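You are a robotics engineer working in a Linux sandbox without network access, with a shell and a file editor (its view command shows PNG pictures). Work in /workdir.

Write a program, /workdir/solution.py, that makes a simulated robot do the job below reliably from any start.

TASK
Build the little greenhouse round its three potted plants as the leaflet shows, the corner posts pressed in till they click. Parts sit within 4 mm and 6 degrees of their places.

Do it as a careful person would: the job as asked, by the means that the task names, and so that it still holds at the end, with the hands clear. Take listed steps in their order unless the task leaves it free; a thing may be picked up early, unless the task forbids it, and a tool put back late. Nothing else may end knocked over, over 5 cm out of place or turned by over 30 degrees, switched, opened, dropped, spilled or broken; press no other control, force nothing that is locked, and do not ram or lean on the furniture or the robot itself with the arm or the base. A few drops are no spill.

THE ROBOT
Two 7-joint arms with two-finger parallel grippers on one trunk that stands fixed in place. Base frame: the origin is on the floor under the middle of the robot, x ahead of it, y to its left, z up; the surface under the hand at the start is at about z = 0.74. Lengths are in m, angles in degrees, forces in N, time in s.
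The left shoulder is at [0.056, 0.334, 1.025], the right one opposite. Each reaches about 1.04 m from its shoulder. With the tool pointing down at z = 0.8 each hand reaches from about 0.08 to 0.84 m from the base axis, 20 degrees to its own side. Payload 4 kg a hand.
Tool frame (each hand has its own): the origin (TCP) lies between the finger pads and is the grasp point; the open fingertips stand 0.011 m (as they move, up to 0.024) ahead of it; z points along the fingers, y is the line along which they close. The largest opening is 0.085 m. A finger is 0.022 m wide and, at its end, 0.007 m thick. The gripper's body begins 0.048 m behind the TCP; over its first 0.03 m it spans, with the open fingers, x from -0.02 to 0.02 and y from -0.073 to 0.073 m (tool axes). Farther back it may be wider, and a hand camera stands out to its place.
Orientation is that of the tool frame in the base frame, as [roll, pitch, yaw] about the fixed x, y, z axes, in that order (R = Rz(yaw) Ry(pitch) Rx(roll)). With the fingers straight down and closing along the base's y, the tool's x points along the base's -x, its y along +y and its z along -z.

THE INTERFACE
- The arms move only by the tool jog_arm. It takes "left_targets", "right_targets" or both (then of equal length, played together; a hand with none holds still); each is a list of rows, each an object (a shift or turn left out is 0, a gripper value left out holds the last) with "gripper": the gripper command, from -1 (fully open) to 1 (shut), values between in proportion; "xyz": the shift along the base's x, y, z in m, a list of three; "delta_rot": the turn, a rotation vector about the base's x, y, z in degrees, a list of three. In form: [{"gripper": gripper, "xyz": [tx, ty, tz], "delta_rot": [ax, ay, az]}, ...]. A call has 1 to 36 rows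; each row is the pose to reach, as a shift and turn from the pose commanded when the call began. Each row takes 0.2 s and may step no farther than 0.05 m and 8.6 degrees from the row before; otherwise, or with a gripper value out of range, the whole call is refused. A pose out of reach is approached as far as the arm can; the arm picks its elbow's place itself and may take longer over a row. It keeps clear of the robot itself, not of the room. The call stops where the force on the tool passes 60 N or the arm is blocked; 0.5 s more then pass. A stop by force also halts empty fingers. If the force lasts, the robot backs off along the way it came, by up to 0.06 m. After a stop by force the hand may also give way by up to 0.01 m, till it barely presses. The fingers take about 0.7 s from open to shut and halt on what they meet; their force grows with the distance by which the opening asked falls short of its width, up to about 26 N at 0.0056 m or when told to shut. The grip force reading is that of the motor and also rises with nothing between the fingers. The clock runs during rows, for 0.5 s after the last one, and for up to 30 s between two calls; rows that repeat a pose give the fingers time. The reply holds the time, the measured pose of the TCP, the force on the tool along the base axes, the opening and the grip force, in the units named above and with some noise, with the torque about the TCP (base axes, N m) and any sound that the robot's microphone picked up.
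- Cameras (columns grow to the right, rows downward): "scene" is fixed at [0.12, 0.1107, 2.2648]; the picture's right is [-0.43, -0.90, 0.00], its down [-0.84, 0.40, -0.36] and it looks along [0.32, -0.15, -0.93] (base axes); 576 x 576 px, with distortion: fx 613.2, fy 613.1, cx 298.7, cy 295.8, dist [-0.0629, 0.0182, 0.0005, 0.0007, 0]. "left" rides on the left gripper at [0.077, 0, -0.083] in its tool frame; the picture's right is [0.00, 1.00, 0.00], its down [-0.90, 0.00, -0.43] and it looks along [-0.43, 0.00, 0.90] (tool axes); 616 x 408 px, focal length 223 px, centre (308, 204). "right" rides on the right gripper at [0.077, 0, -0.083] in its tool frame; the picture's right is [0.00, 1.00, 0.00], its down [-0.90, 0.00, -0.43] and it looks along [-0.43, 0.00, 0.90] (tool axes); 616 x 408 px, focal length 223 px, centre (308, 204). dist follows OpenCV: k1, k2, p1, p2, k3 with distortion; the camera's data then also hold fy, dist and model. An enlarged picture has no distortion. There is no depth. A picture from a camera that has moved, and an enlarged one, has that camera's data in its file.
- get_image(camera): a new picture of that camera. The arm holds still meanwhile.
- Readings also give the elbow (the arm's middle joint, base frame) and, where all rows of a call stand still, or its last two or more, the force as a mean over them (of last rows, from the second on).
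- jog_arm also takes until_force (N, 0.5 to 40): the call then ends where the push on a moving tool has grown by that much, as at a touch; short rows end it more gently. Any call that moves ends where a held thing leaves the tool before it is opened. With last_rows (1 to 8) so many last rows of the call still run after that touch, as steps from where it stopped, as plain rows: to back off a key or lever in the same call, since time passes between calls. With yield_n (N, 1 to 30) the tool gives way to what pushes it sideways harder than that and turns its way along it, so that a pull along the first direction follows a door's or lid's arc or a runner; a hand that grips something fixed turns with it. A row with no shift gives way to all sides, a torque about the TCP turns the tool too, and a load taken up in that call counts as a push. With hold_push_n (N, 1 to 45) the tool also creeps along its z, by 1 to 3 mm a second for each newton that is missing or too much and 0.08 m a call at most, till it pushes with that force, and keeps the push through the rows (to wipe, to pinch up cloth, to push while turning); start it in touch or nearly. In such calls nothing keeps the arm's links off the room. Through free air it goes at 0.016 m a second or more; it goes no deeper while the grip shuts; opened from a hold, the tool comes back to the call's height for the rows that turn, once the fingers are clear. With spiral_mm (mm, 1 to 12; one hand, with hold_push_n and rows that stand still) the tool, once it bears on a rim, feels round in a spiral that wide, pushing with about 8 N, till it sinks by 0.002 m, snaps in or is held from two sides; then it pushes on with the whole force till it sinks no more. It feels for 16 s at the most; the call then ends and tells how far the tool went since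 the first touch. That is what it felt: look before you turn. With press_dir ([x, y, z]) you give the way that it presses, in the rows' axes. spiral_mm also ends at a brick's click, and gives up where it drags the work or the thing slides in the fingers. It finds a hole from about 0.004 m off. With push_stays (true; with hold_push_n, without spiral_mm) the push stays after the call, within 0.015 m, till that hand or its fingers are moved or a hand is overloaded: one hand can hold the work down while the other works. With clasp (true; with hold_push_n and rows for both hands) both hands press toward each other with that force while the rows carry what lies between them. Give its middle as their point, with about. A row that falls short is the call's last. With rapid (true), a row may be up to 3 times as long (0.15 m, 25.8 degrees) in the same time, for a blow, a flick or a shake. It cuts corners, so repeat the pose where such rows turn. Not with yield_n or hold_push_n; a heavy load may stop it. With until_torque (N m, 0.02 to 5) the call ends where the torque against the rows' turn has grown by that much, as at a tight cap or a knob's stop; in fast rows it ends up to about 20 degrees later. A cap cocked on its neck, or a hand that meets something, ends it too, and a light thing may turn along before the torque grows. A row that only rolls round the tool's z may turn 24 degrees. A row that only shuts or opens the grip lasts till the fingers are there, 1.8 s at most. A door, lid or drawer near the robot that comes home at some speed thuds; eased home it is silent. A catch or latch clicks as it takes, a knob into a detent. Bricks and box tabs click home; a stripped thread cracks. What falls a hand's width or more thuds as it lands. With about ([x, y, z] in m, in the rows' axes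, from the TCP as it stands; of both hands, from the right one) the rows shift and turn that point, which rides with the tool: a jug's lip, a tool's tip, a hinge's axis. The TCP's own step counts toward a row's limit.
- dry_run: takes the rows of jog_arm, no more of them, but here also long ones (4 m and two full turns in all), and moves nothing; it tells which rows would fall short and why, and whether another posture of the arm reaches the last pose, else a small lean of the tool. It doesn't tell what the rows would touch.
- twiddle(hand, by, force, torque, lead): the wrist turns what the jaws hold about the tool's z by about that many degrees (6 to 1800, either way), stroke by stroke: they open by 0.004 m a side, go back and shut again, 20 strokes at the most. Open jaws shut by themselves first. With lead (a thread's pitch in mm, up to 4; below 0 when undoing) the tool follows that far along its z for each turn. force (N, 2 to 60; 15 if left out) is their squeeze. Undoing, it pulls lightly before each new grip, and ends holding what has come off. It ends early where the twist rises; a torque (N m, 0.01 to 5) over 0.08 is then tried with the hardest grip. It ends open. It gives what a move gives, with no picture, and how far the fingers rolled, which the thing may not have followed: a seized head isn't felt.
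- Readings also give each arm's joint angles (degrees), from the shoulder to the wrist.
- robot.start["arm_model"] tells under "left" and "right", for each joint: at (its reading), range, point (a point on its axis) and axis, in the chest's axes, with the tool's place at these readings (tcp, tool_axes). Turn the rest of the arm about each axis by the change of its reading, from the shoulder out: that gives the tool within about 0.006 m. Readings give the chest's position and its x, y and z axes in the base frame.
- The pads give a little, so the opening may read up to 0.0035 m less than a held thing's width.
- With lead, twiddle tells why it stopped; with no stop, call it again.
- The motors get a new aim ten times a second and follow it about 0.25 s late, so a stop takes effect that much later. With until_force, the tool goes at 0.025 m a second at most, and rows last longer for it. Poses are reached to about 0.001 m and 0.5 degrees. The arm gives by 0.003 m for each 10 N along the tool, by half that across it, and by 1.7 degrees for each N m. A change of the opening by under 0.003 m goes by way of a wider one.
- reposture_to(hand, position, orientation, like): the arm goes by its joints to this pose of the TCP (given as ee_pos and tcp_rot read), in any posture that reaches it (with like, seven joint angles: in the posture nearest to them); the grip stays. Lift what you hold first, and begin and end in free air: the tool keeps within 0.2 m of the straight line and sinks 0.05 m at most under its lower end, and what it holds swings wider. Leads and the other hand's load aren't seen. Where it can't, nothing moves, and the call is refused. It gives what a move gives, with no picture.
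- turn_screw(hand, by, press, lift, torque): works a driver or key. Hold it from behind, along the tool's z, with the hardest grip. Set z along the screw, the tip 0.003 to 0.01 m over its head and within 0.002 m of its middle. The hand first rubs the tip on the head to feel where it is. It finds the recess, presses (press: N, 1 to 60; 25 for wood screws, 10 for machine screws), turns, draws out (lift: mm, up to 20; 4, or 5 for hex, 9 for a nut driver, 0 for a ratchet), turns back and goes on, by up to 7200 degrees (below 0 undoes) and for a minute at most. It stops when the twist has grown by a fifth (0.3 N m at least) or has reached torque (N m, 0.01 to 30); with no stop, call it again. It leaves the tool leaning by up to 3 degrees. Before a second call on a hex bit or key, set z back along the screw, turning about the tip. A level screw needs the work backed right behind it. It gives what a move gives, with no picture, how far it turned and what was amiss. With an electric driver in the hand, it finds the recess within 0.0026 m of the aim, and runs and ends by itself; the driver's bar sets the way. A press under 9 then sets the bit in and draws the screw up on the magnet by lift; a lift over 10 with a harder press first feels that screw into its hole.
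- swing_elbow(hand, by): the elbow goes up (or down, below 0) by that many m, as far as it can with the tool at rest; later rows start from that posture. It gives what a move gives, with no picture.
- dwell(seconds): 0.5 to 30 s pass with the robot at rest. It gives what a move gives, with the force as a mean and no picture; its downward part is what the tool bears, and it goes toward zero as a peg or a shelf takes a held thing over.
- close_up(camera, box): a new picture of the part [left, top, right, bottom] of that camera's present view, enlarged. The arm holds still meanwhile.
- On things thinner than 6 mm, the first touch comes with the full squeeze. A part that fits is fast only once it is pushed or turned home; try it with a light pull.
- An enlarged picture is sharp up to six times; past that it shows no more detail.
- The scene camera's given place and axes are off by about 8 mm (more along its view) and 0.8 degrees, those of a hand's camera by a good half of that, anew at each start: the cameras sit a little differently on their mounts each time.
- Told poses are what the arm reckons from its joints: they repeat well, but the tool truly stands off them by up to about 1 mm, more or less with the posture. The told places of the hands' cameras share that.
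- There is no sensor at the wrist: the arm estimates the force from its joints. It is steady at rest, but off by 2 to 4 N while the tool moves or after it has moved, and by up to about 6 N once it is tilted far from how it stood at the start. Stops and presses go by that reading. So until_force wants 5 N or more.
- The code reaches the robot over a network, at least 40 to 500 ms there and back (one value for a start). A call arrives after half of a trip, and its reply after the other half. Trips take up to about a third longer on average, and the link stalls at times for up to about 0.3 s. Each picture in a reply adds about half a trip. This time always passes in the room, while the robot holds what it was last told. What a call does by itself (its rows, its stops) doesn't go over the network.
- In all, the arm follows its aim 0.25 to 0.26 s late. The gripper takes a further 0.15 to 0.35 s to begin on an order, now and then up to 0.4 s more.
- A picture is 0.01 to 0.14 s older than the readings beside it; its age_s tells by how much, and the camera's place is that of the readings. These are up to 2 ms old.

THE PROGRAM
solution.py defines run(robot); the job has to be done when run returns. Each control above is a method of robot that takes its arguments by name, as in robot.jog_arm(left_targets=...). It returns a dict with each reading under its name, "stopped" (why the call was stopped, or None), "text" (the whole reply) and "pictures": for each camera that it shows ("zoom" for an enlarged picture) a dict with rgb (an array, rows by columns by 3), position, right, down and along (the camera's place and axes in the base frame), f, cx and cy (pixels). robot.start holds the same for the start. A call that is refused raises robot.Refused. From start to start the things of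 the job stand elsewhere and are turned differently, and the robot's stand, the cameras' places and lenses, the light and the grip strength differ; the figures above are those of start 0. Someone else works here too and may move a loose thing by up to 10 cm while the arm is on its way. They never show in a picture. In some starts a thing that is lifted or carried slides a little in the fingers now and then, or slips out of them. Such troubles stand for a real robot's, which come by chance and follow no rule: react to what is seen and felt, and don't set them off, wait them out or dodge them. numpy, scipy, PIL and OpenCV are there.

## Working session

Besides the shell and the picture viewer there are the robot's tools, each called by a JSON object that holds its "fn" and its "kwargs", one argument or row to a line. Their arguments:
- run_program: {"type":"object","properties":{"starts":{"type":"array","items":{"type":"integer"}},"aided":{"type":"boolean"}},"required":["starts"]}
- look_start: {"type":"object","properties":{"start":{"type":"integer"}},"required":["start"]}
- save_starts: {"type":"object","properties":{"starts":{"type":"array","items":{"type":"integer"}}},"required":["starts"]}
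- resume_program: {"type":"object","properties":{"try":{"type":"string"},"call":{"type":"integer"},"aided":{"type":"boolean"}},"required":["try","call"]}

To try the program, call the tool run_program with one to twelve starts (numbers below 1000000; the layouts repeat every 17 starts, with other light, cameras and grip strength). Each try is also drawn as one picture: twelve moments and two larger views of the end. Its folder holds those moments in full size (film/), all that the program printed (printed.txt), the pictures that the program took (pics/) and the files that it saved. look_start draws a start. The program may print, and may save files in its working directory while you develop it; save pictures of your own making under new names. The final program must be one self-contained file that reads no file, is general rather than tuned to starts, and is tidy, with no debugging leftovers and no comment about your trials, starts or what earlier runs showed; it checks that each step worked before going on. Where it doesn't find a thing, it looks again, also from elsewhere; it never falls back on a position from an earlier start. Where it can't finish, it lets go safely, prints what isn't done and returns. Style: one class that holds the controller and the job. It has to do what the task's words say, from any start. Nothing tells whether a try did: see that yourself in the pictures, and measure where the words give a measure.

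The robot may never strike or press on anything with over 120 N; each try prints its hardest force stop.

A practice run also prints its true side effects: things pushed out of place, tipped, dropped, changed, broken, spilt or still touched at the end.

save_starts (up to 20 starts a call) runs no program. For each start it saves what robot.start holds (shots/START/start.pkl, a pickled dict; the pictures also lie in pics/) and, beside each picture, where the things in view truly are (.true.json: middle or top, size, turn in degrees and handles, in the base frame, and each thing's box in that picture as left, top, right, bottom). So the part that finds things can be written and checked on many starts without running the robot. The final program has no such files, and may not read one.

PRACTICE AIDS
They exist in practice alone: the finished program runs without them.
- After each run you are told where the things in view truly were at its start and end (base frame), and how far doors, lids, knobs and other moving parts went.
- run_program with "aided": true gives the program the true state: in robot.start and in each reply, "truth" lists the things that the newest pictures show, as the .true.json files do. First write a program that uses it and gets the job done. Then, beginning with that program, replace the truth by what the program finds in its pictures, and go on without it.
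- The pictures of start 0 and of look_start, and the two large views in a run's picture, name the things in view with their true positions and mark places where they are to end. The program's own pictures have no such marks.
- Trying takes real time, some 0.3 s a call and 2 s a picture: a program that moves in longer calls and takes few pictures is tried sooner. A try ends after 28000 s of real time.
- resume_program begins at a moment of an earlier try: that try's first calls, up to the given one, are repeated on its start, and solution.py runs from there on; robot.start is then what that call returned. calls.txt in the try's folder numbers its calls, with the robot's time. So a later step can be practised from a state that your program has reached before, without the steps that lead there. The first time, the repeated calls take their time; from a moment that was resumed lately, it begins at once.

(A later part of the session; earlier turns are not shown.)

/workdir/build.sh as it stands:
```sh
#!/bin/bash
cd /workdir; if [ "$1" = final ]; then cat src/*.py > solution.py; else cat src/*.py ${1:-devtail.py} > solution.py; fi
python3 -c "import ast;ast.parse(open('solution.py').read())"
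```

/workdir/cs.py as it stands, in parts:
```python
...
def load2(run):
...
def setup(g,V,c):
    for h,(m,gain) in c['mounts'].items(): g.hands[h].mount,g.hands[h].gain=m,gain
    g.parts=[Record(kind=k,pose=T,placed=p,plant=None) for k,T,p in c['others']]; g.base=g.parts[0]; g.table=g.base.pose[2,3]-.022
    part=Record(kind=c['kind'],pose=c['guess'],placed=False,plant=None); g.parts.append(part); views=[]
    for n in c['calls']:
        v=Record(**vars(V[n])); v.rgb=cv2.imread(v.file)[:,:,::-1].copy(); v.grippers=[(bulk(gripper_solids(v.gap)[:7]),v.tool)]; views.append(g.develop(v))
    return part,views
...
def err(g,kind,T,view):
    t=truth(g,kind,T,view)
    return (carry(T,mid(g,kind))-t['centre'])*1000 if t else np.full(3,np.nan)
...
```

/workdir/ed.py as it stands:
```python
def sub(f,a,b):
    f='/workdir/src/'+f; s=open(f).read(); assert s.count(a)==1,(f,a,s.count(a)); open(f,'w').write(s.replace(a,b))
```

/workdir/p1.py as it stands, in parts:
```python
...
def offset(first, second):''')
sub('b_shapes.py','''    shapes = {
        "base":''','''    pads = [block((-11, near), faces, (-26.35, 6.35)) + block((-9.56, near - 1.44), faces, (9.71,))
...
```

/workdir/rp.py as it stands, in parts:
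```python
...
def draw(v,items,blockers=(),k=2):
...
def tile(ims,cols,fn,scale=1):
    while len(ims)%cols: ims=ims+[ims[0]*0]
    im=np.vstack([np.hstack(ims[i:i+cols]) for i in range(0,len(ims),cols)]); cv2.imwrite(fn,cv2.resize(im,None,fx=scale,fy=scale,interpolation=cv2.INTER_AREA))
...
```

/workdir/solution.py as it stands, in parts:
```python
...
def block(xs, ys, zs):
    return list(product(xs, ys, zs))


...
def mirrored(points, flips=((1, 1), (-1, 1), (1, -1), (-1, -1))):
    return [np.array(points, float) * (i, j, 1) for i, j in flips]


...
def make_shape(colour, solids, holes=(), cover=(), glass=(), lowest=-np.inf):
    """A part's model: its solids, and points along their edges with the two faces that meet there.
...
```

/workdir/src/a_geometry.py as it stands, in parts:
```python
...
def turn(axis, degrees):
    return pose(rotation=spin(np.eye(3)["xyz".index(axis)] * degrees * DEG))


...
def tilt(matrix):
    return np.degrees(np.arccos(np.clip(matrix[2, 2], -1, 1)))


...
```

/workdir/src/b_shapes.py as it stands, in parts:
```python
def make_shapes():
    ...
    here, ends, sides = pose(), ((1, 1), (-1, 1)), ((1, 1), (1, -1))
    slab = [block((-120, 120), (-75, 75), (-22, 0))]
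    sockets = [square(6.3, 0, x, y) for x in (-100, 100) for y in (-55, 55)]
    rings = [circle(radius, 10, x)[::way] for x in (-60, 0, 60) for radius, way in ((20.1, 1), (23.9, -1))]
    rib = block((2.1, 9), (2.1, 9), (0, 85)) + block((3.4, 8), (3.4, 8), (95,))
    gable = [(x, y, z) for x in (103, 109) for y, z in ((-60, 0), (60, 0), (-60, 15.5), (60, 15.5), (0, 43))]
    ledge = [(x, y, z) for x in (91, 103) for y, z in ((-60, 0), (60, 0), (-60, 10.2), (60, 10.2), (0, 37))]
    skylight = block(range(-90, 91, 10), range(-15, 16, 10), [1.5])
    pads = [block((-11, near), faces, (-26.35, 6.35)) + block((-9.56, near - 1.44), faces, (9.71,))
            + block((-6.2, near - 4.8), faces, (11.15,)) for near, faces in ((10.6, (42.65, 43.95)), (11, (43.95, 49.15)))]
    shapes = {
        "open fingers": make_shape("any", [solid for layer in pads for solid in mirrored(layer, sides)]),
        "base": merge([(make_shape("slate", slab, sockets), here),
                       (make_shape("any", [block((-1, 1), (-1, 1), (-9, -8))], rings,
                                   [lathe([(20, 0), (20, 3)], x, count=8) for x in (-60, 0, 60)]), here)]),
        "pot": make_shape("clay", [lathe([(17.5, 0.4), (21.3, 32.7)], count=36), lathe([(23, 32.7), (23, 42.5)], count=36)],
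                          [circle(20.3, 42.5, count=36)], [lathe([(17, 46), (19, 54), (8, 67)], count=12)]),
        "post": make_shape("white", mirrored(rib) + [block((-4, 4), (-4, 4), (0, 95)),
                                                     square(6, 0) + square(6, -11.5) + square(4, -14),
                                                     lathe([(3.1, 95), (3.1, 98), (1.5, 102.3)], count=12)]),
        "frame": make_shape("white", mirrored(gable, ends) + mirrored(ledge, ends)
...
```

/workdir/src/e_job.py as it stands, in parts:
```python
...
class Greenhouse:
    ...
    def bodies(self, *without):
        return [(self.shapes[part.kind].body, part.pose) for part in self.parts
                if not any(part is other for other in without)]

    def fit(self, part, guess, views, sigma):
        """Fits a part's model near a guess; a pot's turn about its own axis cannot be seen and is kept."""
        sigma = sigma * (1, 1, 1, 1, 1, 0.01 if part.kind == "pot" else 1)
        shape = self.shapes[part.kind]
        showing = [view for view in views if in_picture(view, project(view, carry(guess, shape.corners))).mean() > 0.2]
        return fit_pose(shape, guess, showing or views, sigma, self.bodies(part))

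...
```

```bash
cd /workdir && grep -A12 "#467 t=804 ridge" runs/043_start544/dev.txt | cut -c1-170; echo; grep -B9 -A8 FAILED runs/043_start553/dev.txt | cut -c1-190; echo; grep -E "post:|reach_for" runs/043_start559/dev.txt | sed -n 10,32p | cut -c1-130; echo; grep -B3 -A12 SETBACK runs/043_start545/dev.txt | cut -c1-200
```

```text
#467 t=804 ridge cap: right cost 3.2 lean 30 yaw 91>90 from [490.   53.3 751.2] 
  reach_for #471 n1 q 0.79 step [-0.4  0.5  0.2 -0.7 -0.1  0.1] err [-0.3 -0.1 -0.3] yaw -0.1 tilt 3.4/0 track [0. 0. 0. 0. 0. 0.]
  reach_for #475 n1 q 0.88 step [ 0.4 -0.8  0.3 -0.  -0.2 -0.1] err [ 0.5  0.3 -1.1] yaw -0.2 tilt 3.4/3 track [0. 0. 0. 0. 0. 0.]
  reach_for #475 n2 q 0.78 step [-0.   0.4 -0.1 -0.3 -0.   0.3] err [ 0.1  0.2 -1.3] yaw 0.1 tilt 3.1/3 track [0. 0. 0. 0. 0. 0.]
    site q 0.85 [ 0.3  0.1  0.6  0.  -0.   0. ]
    site q 0.98 [ 1.2 -1.6  0.6 -0.1  0.   0.1]
  aim #482 n2 q 0.86 step [ 0.1 -0.1  0.6  0.1 -0.  -0.1] err [-0.  -0.2  0. ] yaw 0.1 tilt 0.2/0 track [0. 0. 0. 0. 0. 0.] qs [39, 39, 39, 16, 12, 10, 39]
    site q 0.76 [ 0.3  0.2  0.7 -0.  -0.   0. ]
    site q 0.97 [ 1.2 -1.7  0.7 -0.   0.   0.1]
  aim #487 n2 q 0.86 step [-0.1  0.  -0.1  0.2 -0.1  0. ] err [0.3 0.1 0. ] yaw -0.0 tilt 0.4/1 track [0. 0. 0. 0. 0. 0.] qs [38, 37, 37, 37, 14, 11, 37]
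  #491 t=855.8 jog_arm ["stopped in row 12 (right hand): the force on the tool changed by as much as was asked; the commanded pose now lies on the row's line, as far alon
    rest [ 0.8 -0.1 -0.2] F [-0.1, -2.6, 1.0]  
  inspect #496 cap n2 q [81, 74] a [36, 35] off [-0.5 -0.5  0.1  1.  -0.2  0.2] err [ 1.2 -0.9 -0.7] yaw 0.3 tilt 1.0/0

  reach_for #205 n2 q 0.70 step [-0.3 -0.1 -1.   0.1  0.5  0.2] err [ 0.2 -0.3  1.7] yaw -0.1 tilt 0.2/0 track [0. 0. 0. 0. 0. 0.]
    site q 0.88 [ 0.1 -0.2  0.1 -0.   0.   0.1]
  aim #211 n1 q 0.77 step [ 0.8  0.3  1.8  0.3 -0.7  0. ] err [0.6 0.3 3.6] yaw -0.1 tilt 0.8/0 track [0. 0. 0. 0. 0. 0.] qs [21, 21, 18, 13, 11, 16, 21]
    site q 0.91 [ 0.  -0.1 -0.1  0.   0.   0.1]
  aim #214 n1 q 0.75 step [ 0.7  0.   2.3 -0.  -0.4 -0.1] err [ 1.5 -0.2  5.8] yaw -0.3 tilt 0.3/1 track [0. 0. 0. 0. 0. 0.] qs [21, 22, 19, 13, 13, 17, 22]
    site q 0.89 [-0.1 -0.2 -0.   0.   0.   0.1]
  aim #217 n1 q 0.79 step [ 0.1  0.   0.3  0.   0.  -0.1] err [1.6 0.  5.4] yaw 0.2 tilt 0.3/1 track [0. 0. 0. 0. 0. 0.] qs [22, 23, 20, 14, 14, 14, 18]
  #219 t=426.0 jog_arm ["stopped in row 4 (left hand): the force on the tool changed by as much as was asked; the commanded pose now lies on the row's line, as far along as the tool got"]
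  #220 t=428.2 jog_arm ["stopped in row 6 (left hand): the force on the tool changed by as much as was asked; the commanded pose now lies on the row's line, as far along as the tool got"]
    rest [ 0.6  0.3 20.2] F [-1.8, 0.2, 0.4]  FAILED
    site q 0.95 [ 0.1 -0.1  0.1 -0.   0.   0. ]
  aim #223 n1 q 0.81 step [-1.1 -0.   0.3 -0.   1.  -0.1] err [1.1 0.4 6. ] yaw -0.4 tilt 1.4/3 track [0. 0. 0. 0. 0. 0.] qs [22, 21, 21, 15, 14, 13, 17]
    site q 0.95 [ 0.1 -0.1  0.  -0.   0.   0.1]
  aim #226 n1 q 0.75 step [ 0.1 -0.1  0.2 -0.   0.1 -0. ] err [ 0.9 -0.1  6.2] yaw 0.1 tilt 0.1/1 track [0. 0. 0. 0. 0. 0.] qs [22, 22, 20, 15, 13, 13, 17]
  #228 t=438.3 jog_arm ['heard: snap', "stopped in row 9 (left hand): the force on the tool changed by as much as was asked; the commanded pose now lies on the row's line, as far along as th
    rest [ 0.1 -0.6  7. ] F [-2.2, -0.9, 0.1] heard: snap 
#230 t=442 right wall pane: left cost 3.0 lean 22 yaw 89>-0 from [578.6 352.4 748.5] 
  reach_for #233 n1 q 0.92 step [ 0.7 -0.4 -0.4 -0.3 -0.3  0. ] err [-0.7  0.1 -0.4] yaw -0.2 tilt 1.0/1 track [0. 0. 0. 0. 0. 0.]

#133 t=243 far right post: left cost 0.6 lean 22 yaw 1>-0 from [783.  470.  764.9] 
  reach_for #136 n1 q 0.55 step [-3.7 -0.2 -0.7 -0.3  2.3 -1.1] err [-2.  -0.  -0.7] yaw 0.4 tilt 2.1/0 track [0. 0. 0. 0. 0. 0.]
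  reach_for #140 n1 q 0.34 step [0. 0. 0. 0. 0. 0.] err [-2.  -0.  -0.7] yaw 0.4 tilt 2.1/0 track [0. 0. 0. 0. 0. 0.]
#174 t=303 far right post: left cost 0.6 lean 22 yaw -0>-0 from [782.6 349.5 765.5] 
  reach_for #177 n1 q 0.62 step [-0.   0.3 -1.  -0.  -0.  -0. ] err [-0.5 -0.1 -0.3] yaw -0.1 tilt 0.2/0 track [0. 0. 0. 0. 0. 0.]
  reach_for #181 n1 q 0.56 step [ 0.5  0.3  0.9  0.1 -0.  -0.2] err [0.  0.2 0.6] yaw -0.3 tilt 0.1/0 track [0. 0. 0. 0. 0. 0.]
  reach_for #181 n2 q 0.59 step [-0.2 -0.1 -0.5 -0.  -0.   0.1] err [-0.2  0.1  0.1] yaw -0.2 tilt 0.1/0 track [0. 0. 0. 0. 0. 0.]
#195 t=354 far left post: left cost 0.6 lean 22 yaw 1>-0 from [782.1 469.6 766.1] 
  reach_for #198 n1 q 0.67 step [ 0.3  0.1  0.5 -0.1  0.  -1.3] err [-0.6 -0.3  1.8] yaw -0.3 tilt 0.0/0 track [0. 0. 0. 0. 0. 0.]
  reach_for #202 n1 q 0.65 step [ 0.5  0.6 -0.7 -0.1  0.1 -0.3] err [-0.   0.3  1.1] yaw -0.6 tilt 0.1/0 track [0. 0. 0. 0. 0. 0.]
  reach_for #202 n2 q 0.61 step [-0.1 -0.1 -0.5  0.  -0.1  0.5] err [-0.3  0.1  0.6] yaw -0.1 tilt 0.1/0 track [0. 0. 0. 0. 0. 0.]
#215 t=386 near right post: left cost 0.6 lean 22 yaw -0>-0 from [782.4 409.6 765.9] 
  reach_for #218 n1 q 0.62 step [-3.2  0.  -0.4 -0.1  2.1  0.4] err [-2.2 -0.2  0.6] yaw 0.1 tilt 2.1/0 track [0. 0. 0. 0. 0. 0.]
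  reach_for #222 n1 q 0.42 step [ 1.4  0.8  1.3  0.5 -0.5 -1. ] err [-1.2  0.2  1.8] yaw -0.8 tilt 1.6/0 track [0. 0. 0. 0. 0. 0.]
  reach_for #222 n2 q 0.55 step [ 1.9 -0.3 -1.  -0.2 -1.4  0.3] err [-0.4  0.1  0.8] yaw -0.5 tilt 0.2/0 track [0. 0. 0. 0. 0. 0.]
#235 t=418 near left post: left cost 0.6 lean 22 yaw -1>-0 from [782.7 289.8 765.4] 
  reach_for #238 n1 q 0.62 step [ 0.2 -0.3 -0.6 -0.1  0.   0.2] err [-0.2 -0.4  0. ] yaw -0.4 tilt 0.2/0 track [0. 0. 0. 0. 0. 0.]
  reach_for #242 n1 q 0.63 step [ 0.2  0.5  0.6  0.2  0.1 -0.1] err [0.1 0.1 0.6] yaw -0.5 tilt 0.1/0 track [0. 0. 0. 0. 0. 0.]
  reach_for #242 n2 q 0.61 step [-0.1 -0.2 -0.3 -0.  -0.   0.3] err [-0.  -0.1  0.3] yaw -0.2 tilt 0.2/0 track [0. 0. 0. 0. 0. 0.]
  reach_for #258 n1 q 0.97 step [ 0.7  0.6 -0.8  0.4 -0.3  0.3] err [-0.4 -0.1 -1.4] yaw 0.1 tilt 1.1/1 track [0. 0. 0. 0. 0. 0.]
  reach_for #262 n1 q 0.59 step [-0.2  0.4 -0.1  0.2 -0.2 -0.6] err [-0.7 -0.5 -1.5] yaw -0.5 tilt 0.9/1 track [0. 0. 0. 0. 0. 0.]
  reach_for #262 n2 q 0.83 step [ 0.5  0.5 -0.1  0.3 -0.1  0.2] err [-0.9 -0.1 -1.6] yaw -0.3 tilt 0.5/1 track [0. 0. 0. 0. 0. 0.]
  reach_for #289 n1 q 1.00 step [-0.1  0.7 -0.8  0.5 -0.4  0. ] err [-0.5  0.3 -1. ] yaw 0.1 tilt 1.3/1 track [0. 0. 0. 0. 0. 0.]

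  reach_for #232 n1 q 0.93 step [-0.1 -1.4 -0.1 -0.4 -0.1  0.3] err [ 0.6  0.1 -1.8] yaw 0.2 tilt 1.7/1 track [0. 0. 0. 0. 0. 0.]
  reach_for #232 n2 q 0.84 step [-0.3 -0.5  0.7 -0.4  0.2 -0.1] err [ 0.7 -0.1 -1.1] yaw 0.1 tilt 2.1/1 track [0. 0. 0. 0. 0. 0.]
  #236 t=412.3 jog_arm ['stopped in row 7 (left hand): the held thing left the tool; the commanded pose is now the measured one']
#236 t=412 SETBACK it slipped out of the fingers
#277 t=460 survey frame[ 695 -282  749] roof pane[515 280 755] roof pane[ 448 -465  746] cap[452 280 761] long pane[682 280 748] long pane[631 280 748] short pane[580 351 748] short pane[581 210 748]
#277 t=460 right wall pane: left cost 3.0 lean 22 yaw 90>-0 from [580.6 210.1 747.7] 
  #280 t=487.5 reposture_to []
  reach_for #283 n1 q 1.00 step [-0.  -0.  -0.4  0.2  0.1 -0.1] err [ 0.5  0.2 -1.2] yaw 0.0 tilt 0.3/0 track [0. 0. 0. 0. 0. 0.]
  reach_for #287 n1 q 0.95 step [-0.2 -0.  -0.1 -0.  -0.1  0. ] err [ 0.5 -0.1 -1.3] yaw 0.0 tilt 0.3/0 track [0. 0. 0. 0. 0. 0.]
  reach_for #287 n2 q 0.99 step [ 0.1 -0.2 -0.1 -0.1  0.  -0. ] err [ 0.5 -0.  -1.4] yaw 0.0 tilt 0.4/0 track [0. 0. 0. 0. 0. 0.]
    site q 0.89 [-0.2  0.5  0.5  0.  -0.   0.1]
    site q 0.86 [ 0.5 -0.1 -0.3 -0.   0.   0. ]
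  aim #295 n2 q 0.98 step [ 3.3 -0.1 -1.  -0.1 -2.3  0.3] err [ 0.1 -0.3  0.1] yaw 0.3 tilt 2.5/2 track [0. 0. 0. 0. 0. 0.] qs [42, 41, 39, 31, 29, 26, 37]
    site q 0.91 [-0.   0.   0.4  0.  -0.   0.1]
    site q 0.87 [ 0.6 -0.2 -0.3 -0.   0.   0. ]
  aim #300 n2 q 0.96 step [ 0.1 -0.  -0.  -0.1 -0.1  0.1] err [0.2 0.3 0.5] yaw 0.5 tilt 0.3/1 track [0. 0. 0. 0. 0. 0.] qs [42, 41, 41, 39, 31, 28, 41]
--
  reach_for #462 n1 q 0.97 step [-0.  -0.2 -0.1  0.1  0.1  0.1] err [ 0.1  0.5 -0.9] yaw -0.2 tilt 3.9/4 track [0. 0. 0. 0. 0. 0.]
  reach_for #462 n2 q 0.96 step [ 0.   0.   0.  -0.  -0.  -0.1] err [ 0.1  0.6 -0.9] yaw -0.3 tilt 3.9/4 track [0. 0. 0. 0. 0. 0.]
  #467 t=808.8 jog_arm ['heard: thud', 'stopped in row 34 (right hand): the held thing left the tool; the commanded pose is now the measured one']
#467 t=809 SETBACK it slipped out of the fingers
  #504 t=858.9 reposture_to []
#510 t=868 survey roof pane[ 549 -198  748] cap[452 281 762]
#510 t=868 second roof pane: right cost 2.7 lean 37 yaw 106>-0 from [ 549.5 -197.6  747.8] 
  reach_for #513 n1 q 0.98 step [-0.3  0.2  0.1 -0.4  0.1 -0. ] err [ 0.2  0.5 -1.2] yaw 0.2 tilt 0.2/0 track [0. 0. 0. 0. 0. 0.]
  reach_for #517 n1 q 0.99 step [ 0.  -0.3  0.5 -0.  -0.   0.1] err [ 0.3  0.2 -0.7] yaw 0.2 tilt 0.2/0 track [0. 0. 0. 0. 0. 0.]
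  reach_for #517 n2 q 0.97 step [ 0.   0.1 -0.1 -0.1  0.  -0. ] err [ 0.3  0.3 -0.7] yaw 0.2 tilt 0.1/0 track [0. 0. 0. 0. 0. 0.]
    site q 0.85 [ 0.7  0.2  0.4 -0.  -0.   0. ]
  aim #523 n1 q 1.00 step [-0.1  0.1 -0.3  0.1  0.1 -0.1] err [-0.5  0.1 -0.9] yaw -0.0 tilt 24.1/24 track [0. 0. 0. 0. 0. 0.] qs [47, 46, 46, 31, 21, 20, 47]
    site q 0.83 [ 0.6  0.1  0.2 -0.  -0.   0.1]
  aim #526 n1 q 0.89 step [-0.1  0.2 -0.1  0.1 -0.1  0. ] err [-0.   0.1 -1.2] yaw 0.0 tilt 24.0/24 track [0. 0. 0. 0. 0. 0.] qs [42, 41, 41, 27, 18, 7, 42]
  #528 t=906.5 jog_arm ["stopped in row 12 (right hand): the force on the tool changed by as much as was asked; the commanded pose now lies on the row's line, as far along as the tool got"]
    rest [ 0.6 -0.1 -0.6] F [0.6, 2.9, 1.6]  
```

```bash
cd /workdir && cat > t99.py <<'E'
from cs import *
ims=[]
for run,calls in (('043_start544',None),('043_start559',(136,140))):
    g,V,cases,log=load2(run)
    sel=[c for c in cases if c['who']=='reach_for' and len(c['calls'])==1 and (c['calls'][0] in calls if calls else c['kind']=='cap')][:2]
    for c in sel:
        part,views=setup(g,V,c); v=views[0]; v.lenience=.45
        f=max((g.fit(part,c['guess']@turn('z',y),views,c['sigma']) for y in c['yaws']),key=lambda f:f.agreement)
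        print(run,c['calls'],f.quality,f.agreement,err(g,c['kind'],f.pose,v),tilt(f.pose))
        ims.append(draw(v,[(g.shapes[c['kind']],f.pose)],g.bodies(part),k=2))
tile(ims,2,'v/a.png',.8)
E
python3 t99.py
```

```text
043_start544 [426] 0.39524216376637766 0.30237026450141513 [-0.176  0.271 -0.712] 3.88198206078254
043_start544 [471] 0.7777777777777778 0.3058816590877923 [-0.132 -0.135 -0.069] 3.414205558801743
043_start559 [136] 0.5106382978723404 0.23902279387114522 [ 0.164  1.184 -0.743] 1.5240410141607181
043_start559 [140] 0.352112676056338 0.11567865712970714 [-1.901 -0.563 -0.195] 1.8327854768402614
```

View /workdir/v/a.png

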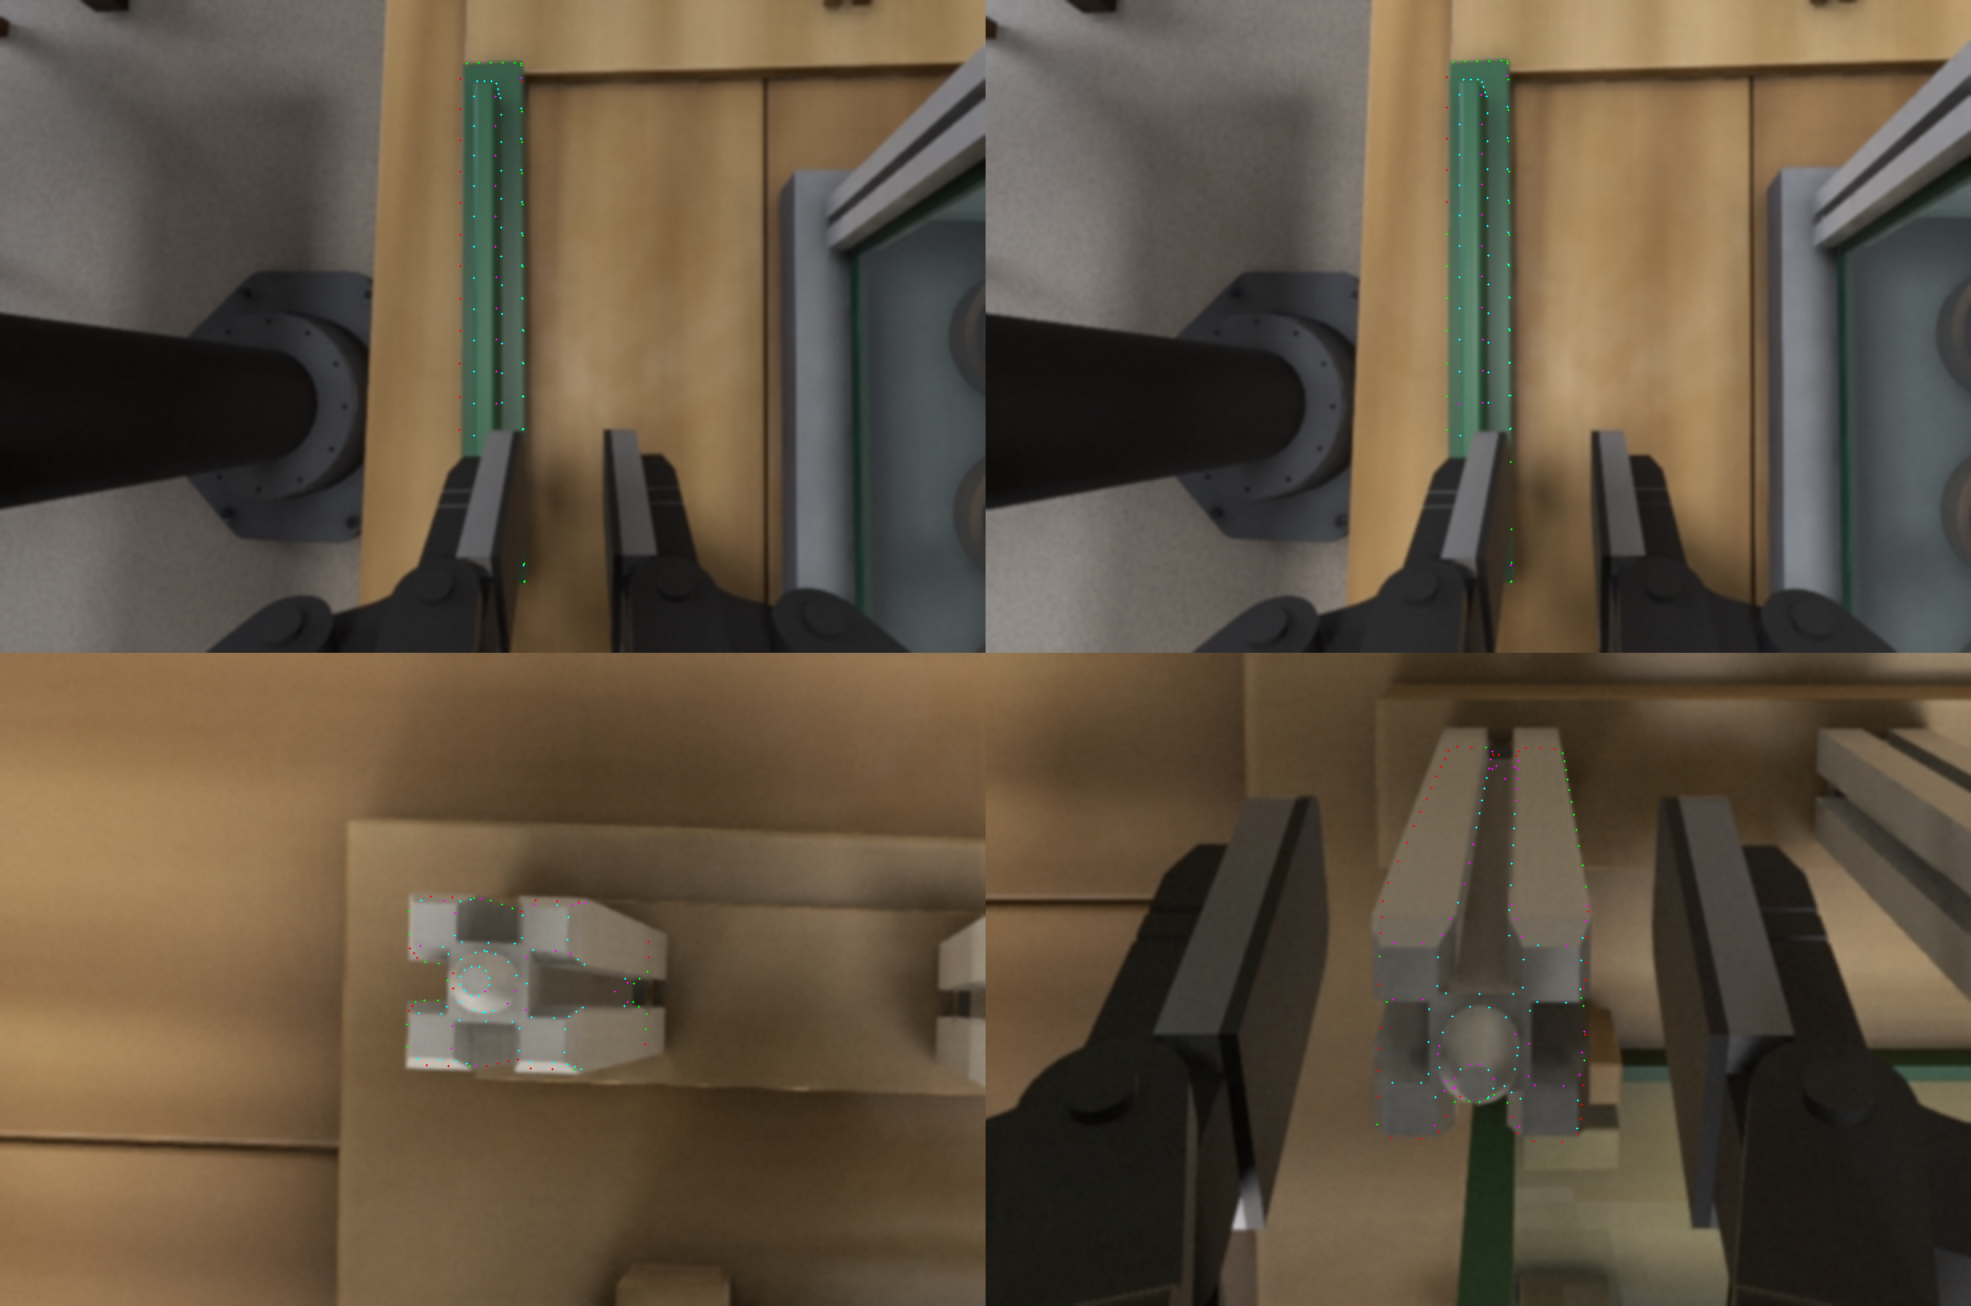

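```bash
cd /workdir && python3 - <<'E'
from ed import sub
sub('b_shapes.py','''    pads = [block((-11, near), faces, (-26.35, 6.35)) + block((-9.56, near - 1.44), faces, (9.71,))
            + block((-6.2, near - 4.8), faces, (11.15,)) for near, faces in ((10.6, (42.65, 43.95)), (11, (43.95, 49.15)))]
    shapes = {
        "open fingers": make_shape("any", [solid for layer in pads for solid in mirrored(layer, sides)]),
''','''    rubber, backing = (block((-11, near), faces, (-26.35, 6.35)) + block((-9.56, near - 1.44), faces, (9.71,))
                       + block((-6.2, near - 4.8), faces, (11.15,))
                       for near, faces in ((10.6, (42.65, 43.95)), (11, (43.95, 49.15))))
    shapes = {
        "open fingers": make_shape("any", mirrored(rubber, sides) + mirrored(backing, sides)),    # in the tool frame
''')
E
./build.sh final && awk 'length>124{print NR": "length}' solution.py; python3 -m pyflakes solution.py 2>/dev/null; python3 t98.py 043_start523; cp solution.py bak/solution044.py; rm -rf bak/src044; cp -r src bak/src044; md5sum solution.py; diff bak/solution041.py solution.py | head -190
```

```text
043_start523 1.7s base [-0.2  0.3 -0.4] n 15 rms old [0.6 1.2 1.2] new [0.7 0.5 1.2] q [0.885 0.893]
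b0bfb65133369c2aa70ce27759993d13  solution.py
3,6c3,7
< Every part has a small 3-D model. The hand cameras are calibrated on the slate base; parts are
< found by colour and then measured by fitting the model's edges to enlarged pictures. Each part is
< measured again in the fingers over its seat, set in by feel and checked. After a setback the table
< is looked over anew; a toppled part is picked up by an edge and, if need be, passed to the other hand.
---
> Every part has a small 3-D model. The hand cameras and the arms are calibrated on the fingers and on
> the slate base; parts are found by colour and then measured by fitting the model's edges to enlarged
> pictures. Each part is measured again in the fingers over its seat, set in by feel and checked. After
> a setback the table is looked over anew; a toppled part is picked up by an edge and, if need be,
> passed to the other hand.
70a72,76
> def displace(matrix, step):
>     """The pose after a small shift and turn along the outer axes."""
>     return pose(matrix[:3, 3] + step[:3], spin(step[3:]) @ matrix[:3, :3])
> 
> 
233a240,242
>     rubber, backing = (block((-11, near), faces, (-26.35, 6.35)) + block((-9.56, near - 1.44), faces, (9.71,))
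>                        + block((-6.2, near - 4.8), faces, (11.15,))
>                        for near, faces in ((10.6, (42.65, 43.95)), (11, (43.95, 49.15))))
234a244
>         "open fingers": make_shape("any", mirrored(rubber, sides) + mirrored(backing, sides)),    # in the tool frame
314c324,325
<             + [seat(f"{row} roof pane", "roof pane", "frame", 0, 32.9 * j, 22.3, turn("x", -24 * j)) for row, j in rows]
---
>             + [seat(f"{rank} roof pane", "roof pane", "frame", 0, 32.9 * j, 22.3, turn("x", -24 * j))
>                for rank, j in (("first", 1), ("second", -1))]
840c851
<             picture, tool = robot.start["pictures"][name], self.tool(name)
---
>             picture = robot.start["pictures"][name]
843,846c854,858
<             self.hands[name] = Record(arm=make_arm(robot.start, name), goal=tool, gap=0.085, load=None, watching=False,
<                                       mount=inverse(tool) @ pose(picture["position"], axes), gain=np.ones(3),
<                                       focal=picture["f"], centre=np.array([picture["cx"], picture["cy"]]),
<                                       size=np.array([width, height]))
---
>             state = self.hands[name] = Record(
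>                 arm=make_arm(robot.start, name), errors=np.zeros(7), gap=0.085, load=None, watching=False, gain=np.ones(3),
>                 focal=picture["f"], centre=np.array([picture["cx"], picture["cy"]]), size=np.array([width, height]))
>             state.goal = self.tool(name)
>             state.mount = inverse(state.goal) @ pose(picture["position"], axes)
860,861c872,874
<         angles = self.reading[hand + "_tcp_rot"]
<         return pose(self.reading[hand + "_ee_pos"], Rotation.from_euler("xyz", angles, degrees=True).as_matrix())
---
>         """The tool's pose as the arm tells it, allowing for the errors of its joints."""
>         rotation = Rotation.from_euler("xyz", self.reading[hand + "_tcp_rot"], degrees=True).as_matrix()
>         return displace(pose(self.reading[hand + "_ee_pos"], rotation), self.jacobian(hand) @ self.hands[hand].errors)
865a879,881
>     def jacobian(self, hand):
>         return forward(self.hands[hand].arm, self.joints(hand))[2]
> 
1013c1029
<         if not close(state.goal, target, 0.005, 2):
---
>         if not close(state.goal, target, 0.01, 2):
1109a1126,1136
>     def align_camera(self, hand, views):
>         """Corrects a camera's mount by where its pictures show the open fingers. Gives the doubt that is left."""
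>         state = self.hands[hand]
>         views = [Record(**{**vars(view), "camera": state.mount, "grippers": []}) for view in views if view.hand == hand]
>         fit = max((fit_pose(self.shapes["open fingers"], shift(z=z * MM), views, spread(4, 4, 3, 0.5, 0.5, 0.5))
>                    for z in range(-15, 16, 5)), key=lambda fit: fit.agreement)
>         if fit.quality < 0.65:
>             return spread(8, 8, 12, 1, 1, 1)
>         state.mount = inverse(fit.pose) @ state.mount
>         return spread(0.25, 0.25, 0.25, 0.5, 0.5, 0.5)
> 
1111,1112c1138,1139
<         """Solves for both cameras' mounts and the base's pose from pictures of the base."""
<         views, names, shape = [], list(self.hands), self.shapes["base"]
---
>         """Solves for the base's pose, the cameras' mounts and the errors of the joints from pictures of the base."""
>         views, shape = [], self.shapes["base"]
1116a1144,1146
>                 views[-1].jacobian = self.jacobian(hand)
>         doubts = [np.r_[self.align_camera(hand, views), np.full(7, 0.1 * DEG)] for hand in self.hands]
>         sigma = np.concatenate([spread(20, 20, 10, 0.05, 0.05, 5), *doubts])
1118c1148
<         sightings = []
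---
>         sightings = {hand: [] for hand in self.hands}
1123,1125c1153,1155
<                 good = (found.weight > 0.1) & (np.abs(found.offset) < 1.2)
<                 sightings.append((view, found.points[good], project(view, carry(fit.pose, found.points[good]))))
<         if any(sum(view.hand == name for view, _, _ in sightings) < 3 for name in names):
---
>                 points = found.points[(found.weight > 0.1) & (np.abs(found.offset) < 1.2)]
>                 sightings[view.hand].append((view, points, project(view, carry(fit.pose, points))))
>         if min(map(len, sightings.values())) < 3:
1127d1156
<         sigma = np.r_[np.tile(spread(8, 8, 12, 1, 1, 1), 2), spread(20, 20, 10, 0.05, 0.05, 5)]
1130,1136c1159,1164
<             steps = steps.reshape(3, 6)
<             parts = [steps.ravel() / sigma]
<             for view, points, pixels in sightings:
<                 camera = view.tool @ nudge(self.hands[view.hand].mount, steps[names.index(view.hand)])
<                 trial = Record(camera=camera, focal=view.focal, centre=view.centre)
<                 parts.append((project(trial, carry(nudge(self.base.pose, steps[2]), points)) - pixels).ravel()
<                              * 3 / np.sqrt(len(points)))
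---
>             parts, base = [steps / sigma], nudge(self.base.pose, steps[:6])
>             for (hand, state), step in zip(self.hands.items(), steps[6:].reshape(2, -1)):
>                 for view, points, pixels in sightings[hand]:
>                     camera = nudge(displace(view.tool, view.jacobian @ step[6:]), step[:6]) @ state.mount
>                     trial = Record(camera=camera, focal=view.focal, centre=view.centre)
>                     parts.append((project(trial, carry(base, points)) - pixels).ravel() * 3 / np.sqrt(len(points)))
1138,1141c1166,1169
<         steps = least_squares(misses, np.zeros(18), x_scale=sigma).x.reshape(3, 6)
<         for name, step in zip(names, steps):
<             self.hands[name].mount = nudge(self.hands[name].mount, step)
<         self.base.pose = nudge(self.base.pose, steps[2])
---
>         steps = least_squares(misses, np.zeros(len(sigma)), x_scale=sigma).x
>         for state, step in zip(self.hands.values(), steps[6:].reshape(2, -1)):
>             state.mount, state.errors = nudge(LEVEL, step[:6]) @ state.mount, state.errors + step[6:]
>         self.base.pose = nudge(self.base.pose, steps[:6])
1428c1456
<             if not close(state.goal, part.pose @ grasp, 4 * MM, 3):
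---
>             if not close(state.goal, part.pose @ grasp, (6 if len(self.attempts) > 1 else 4) * MM, 3):
1511c1539
<             if fit.quality < 0.25 and not seen:
---
>             if fit.quality < 0.25 and not seen and seat.kind != "frame":    # the frame hides most of its seat
```

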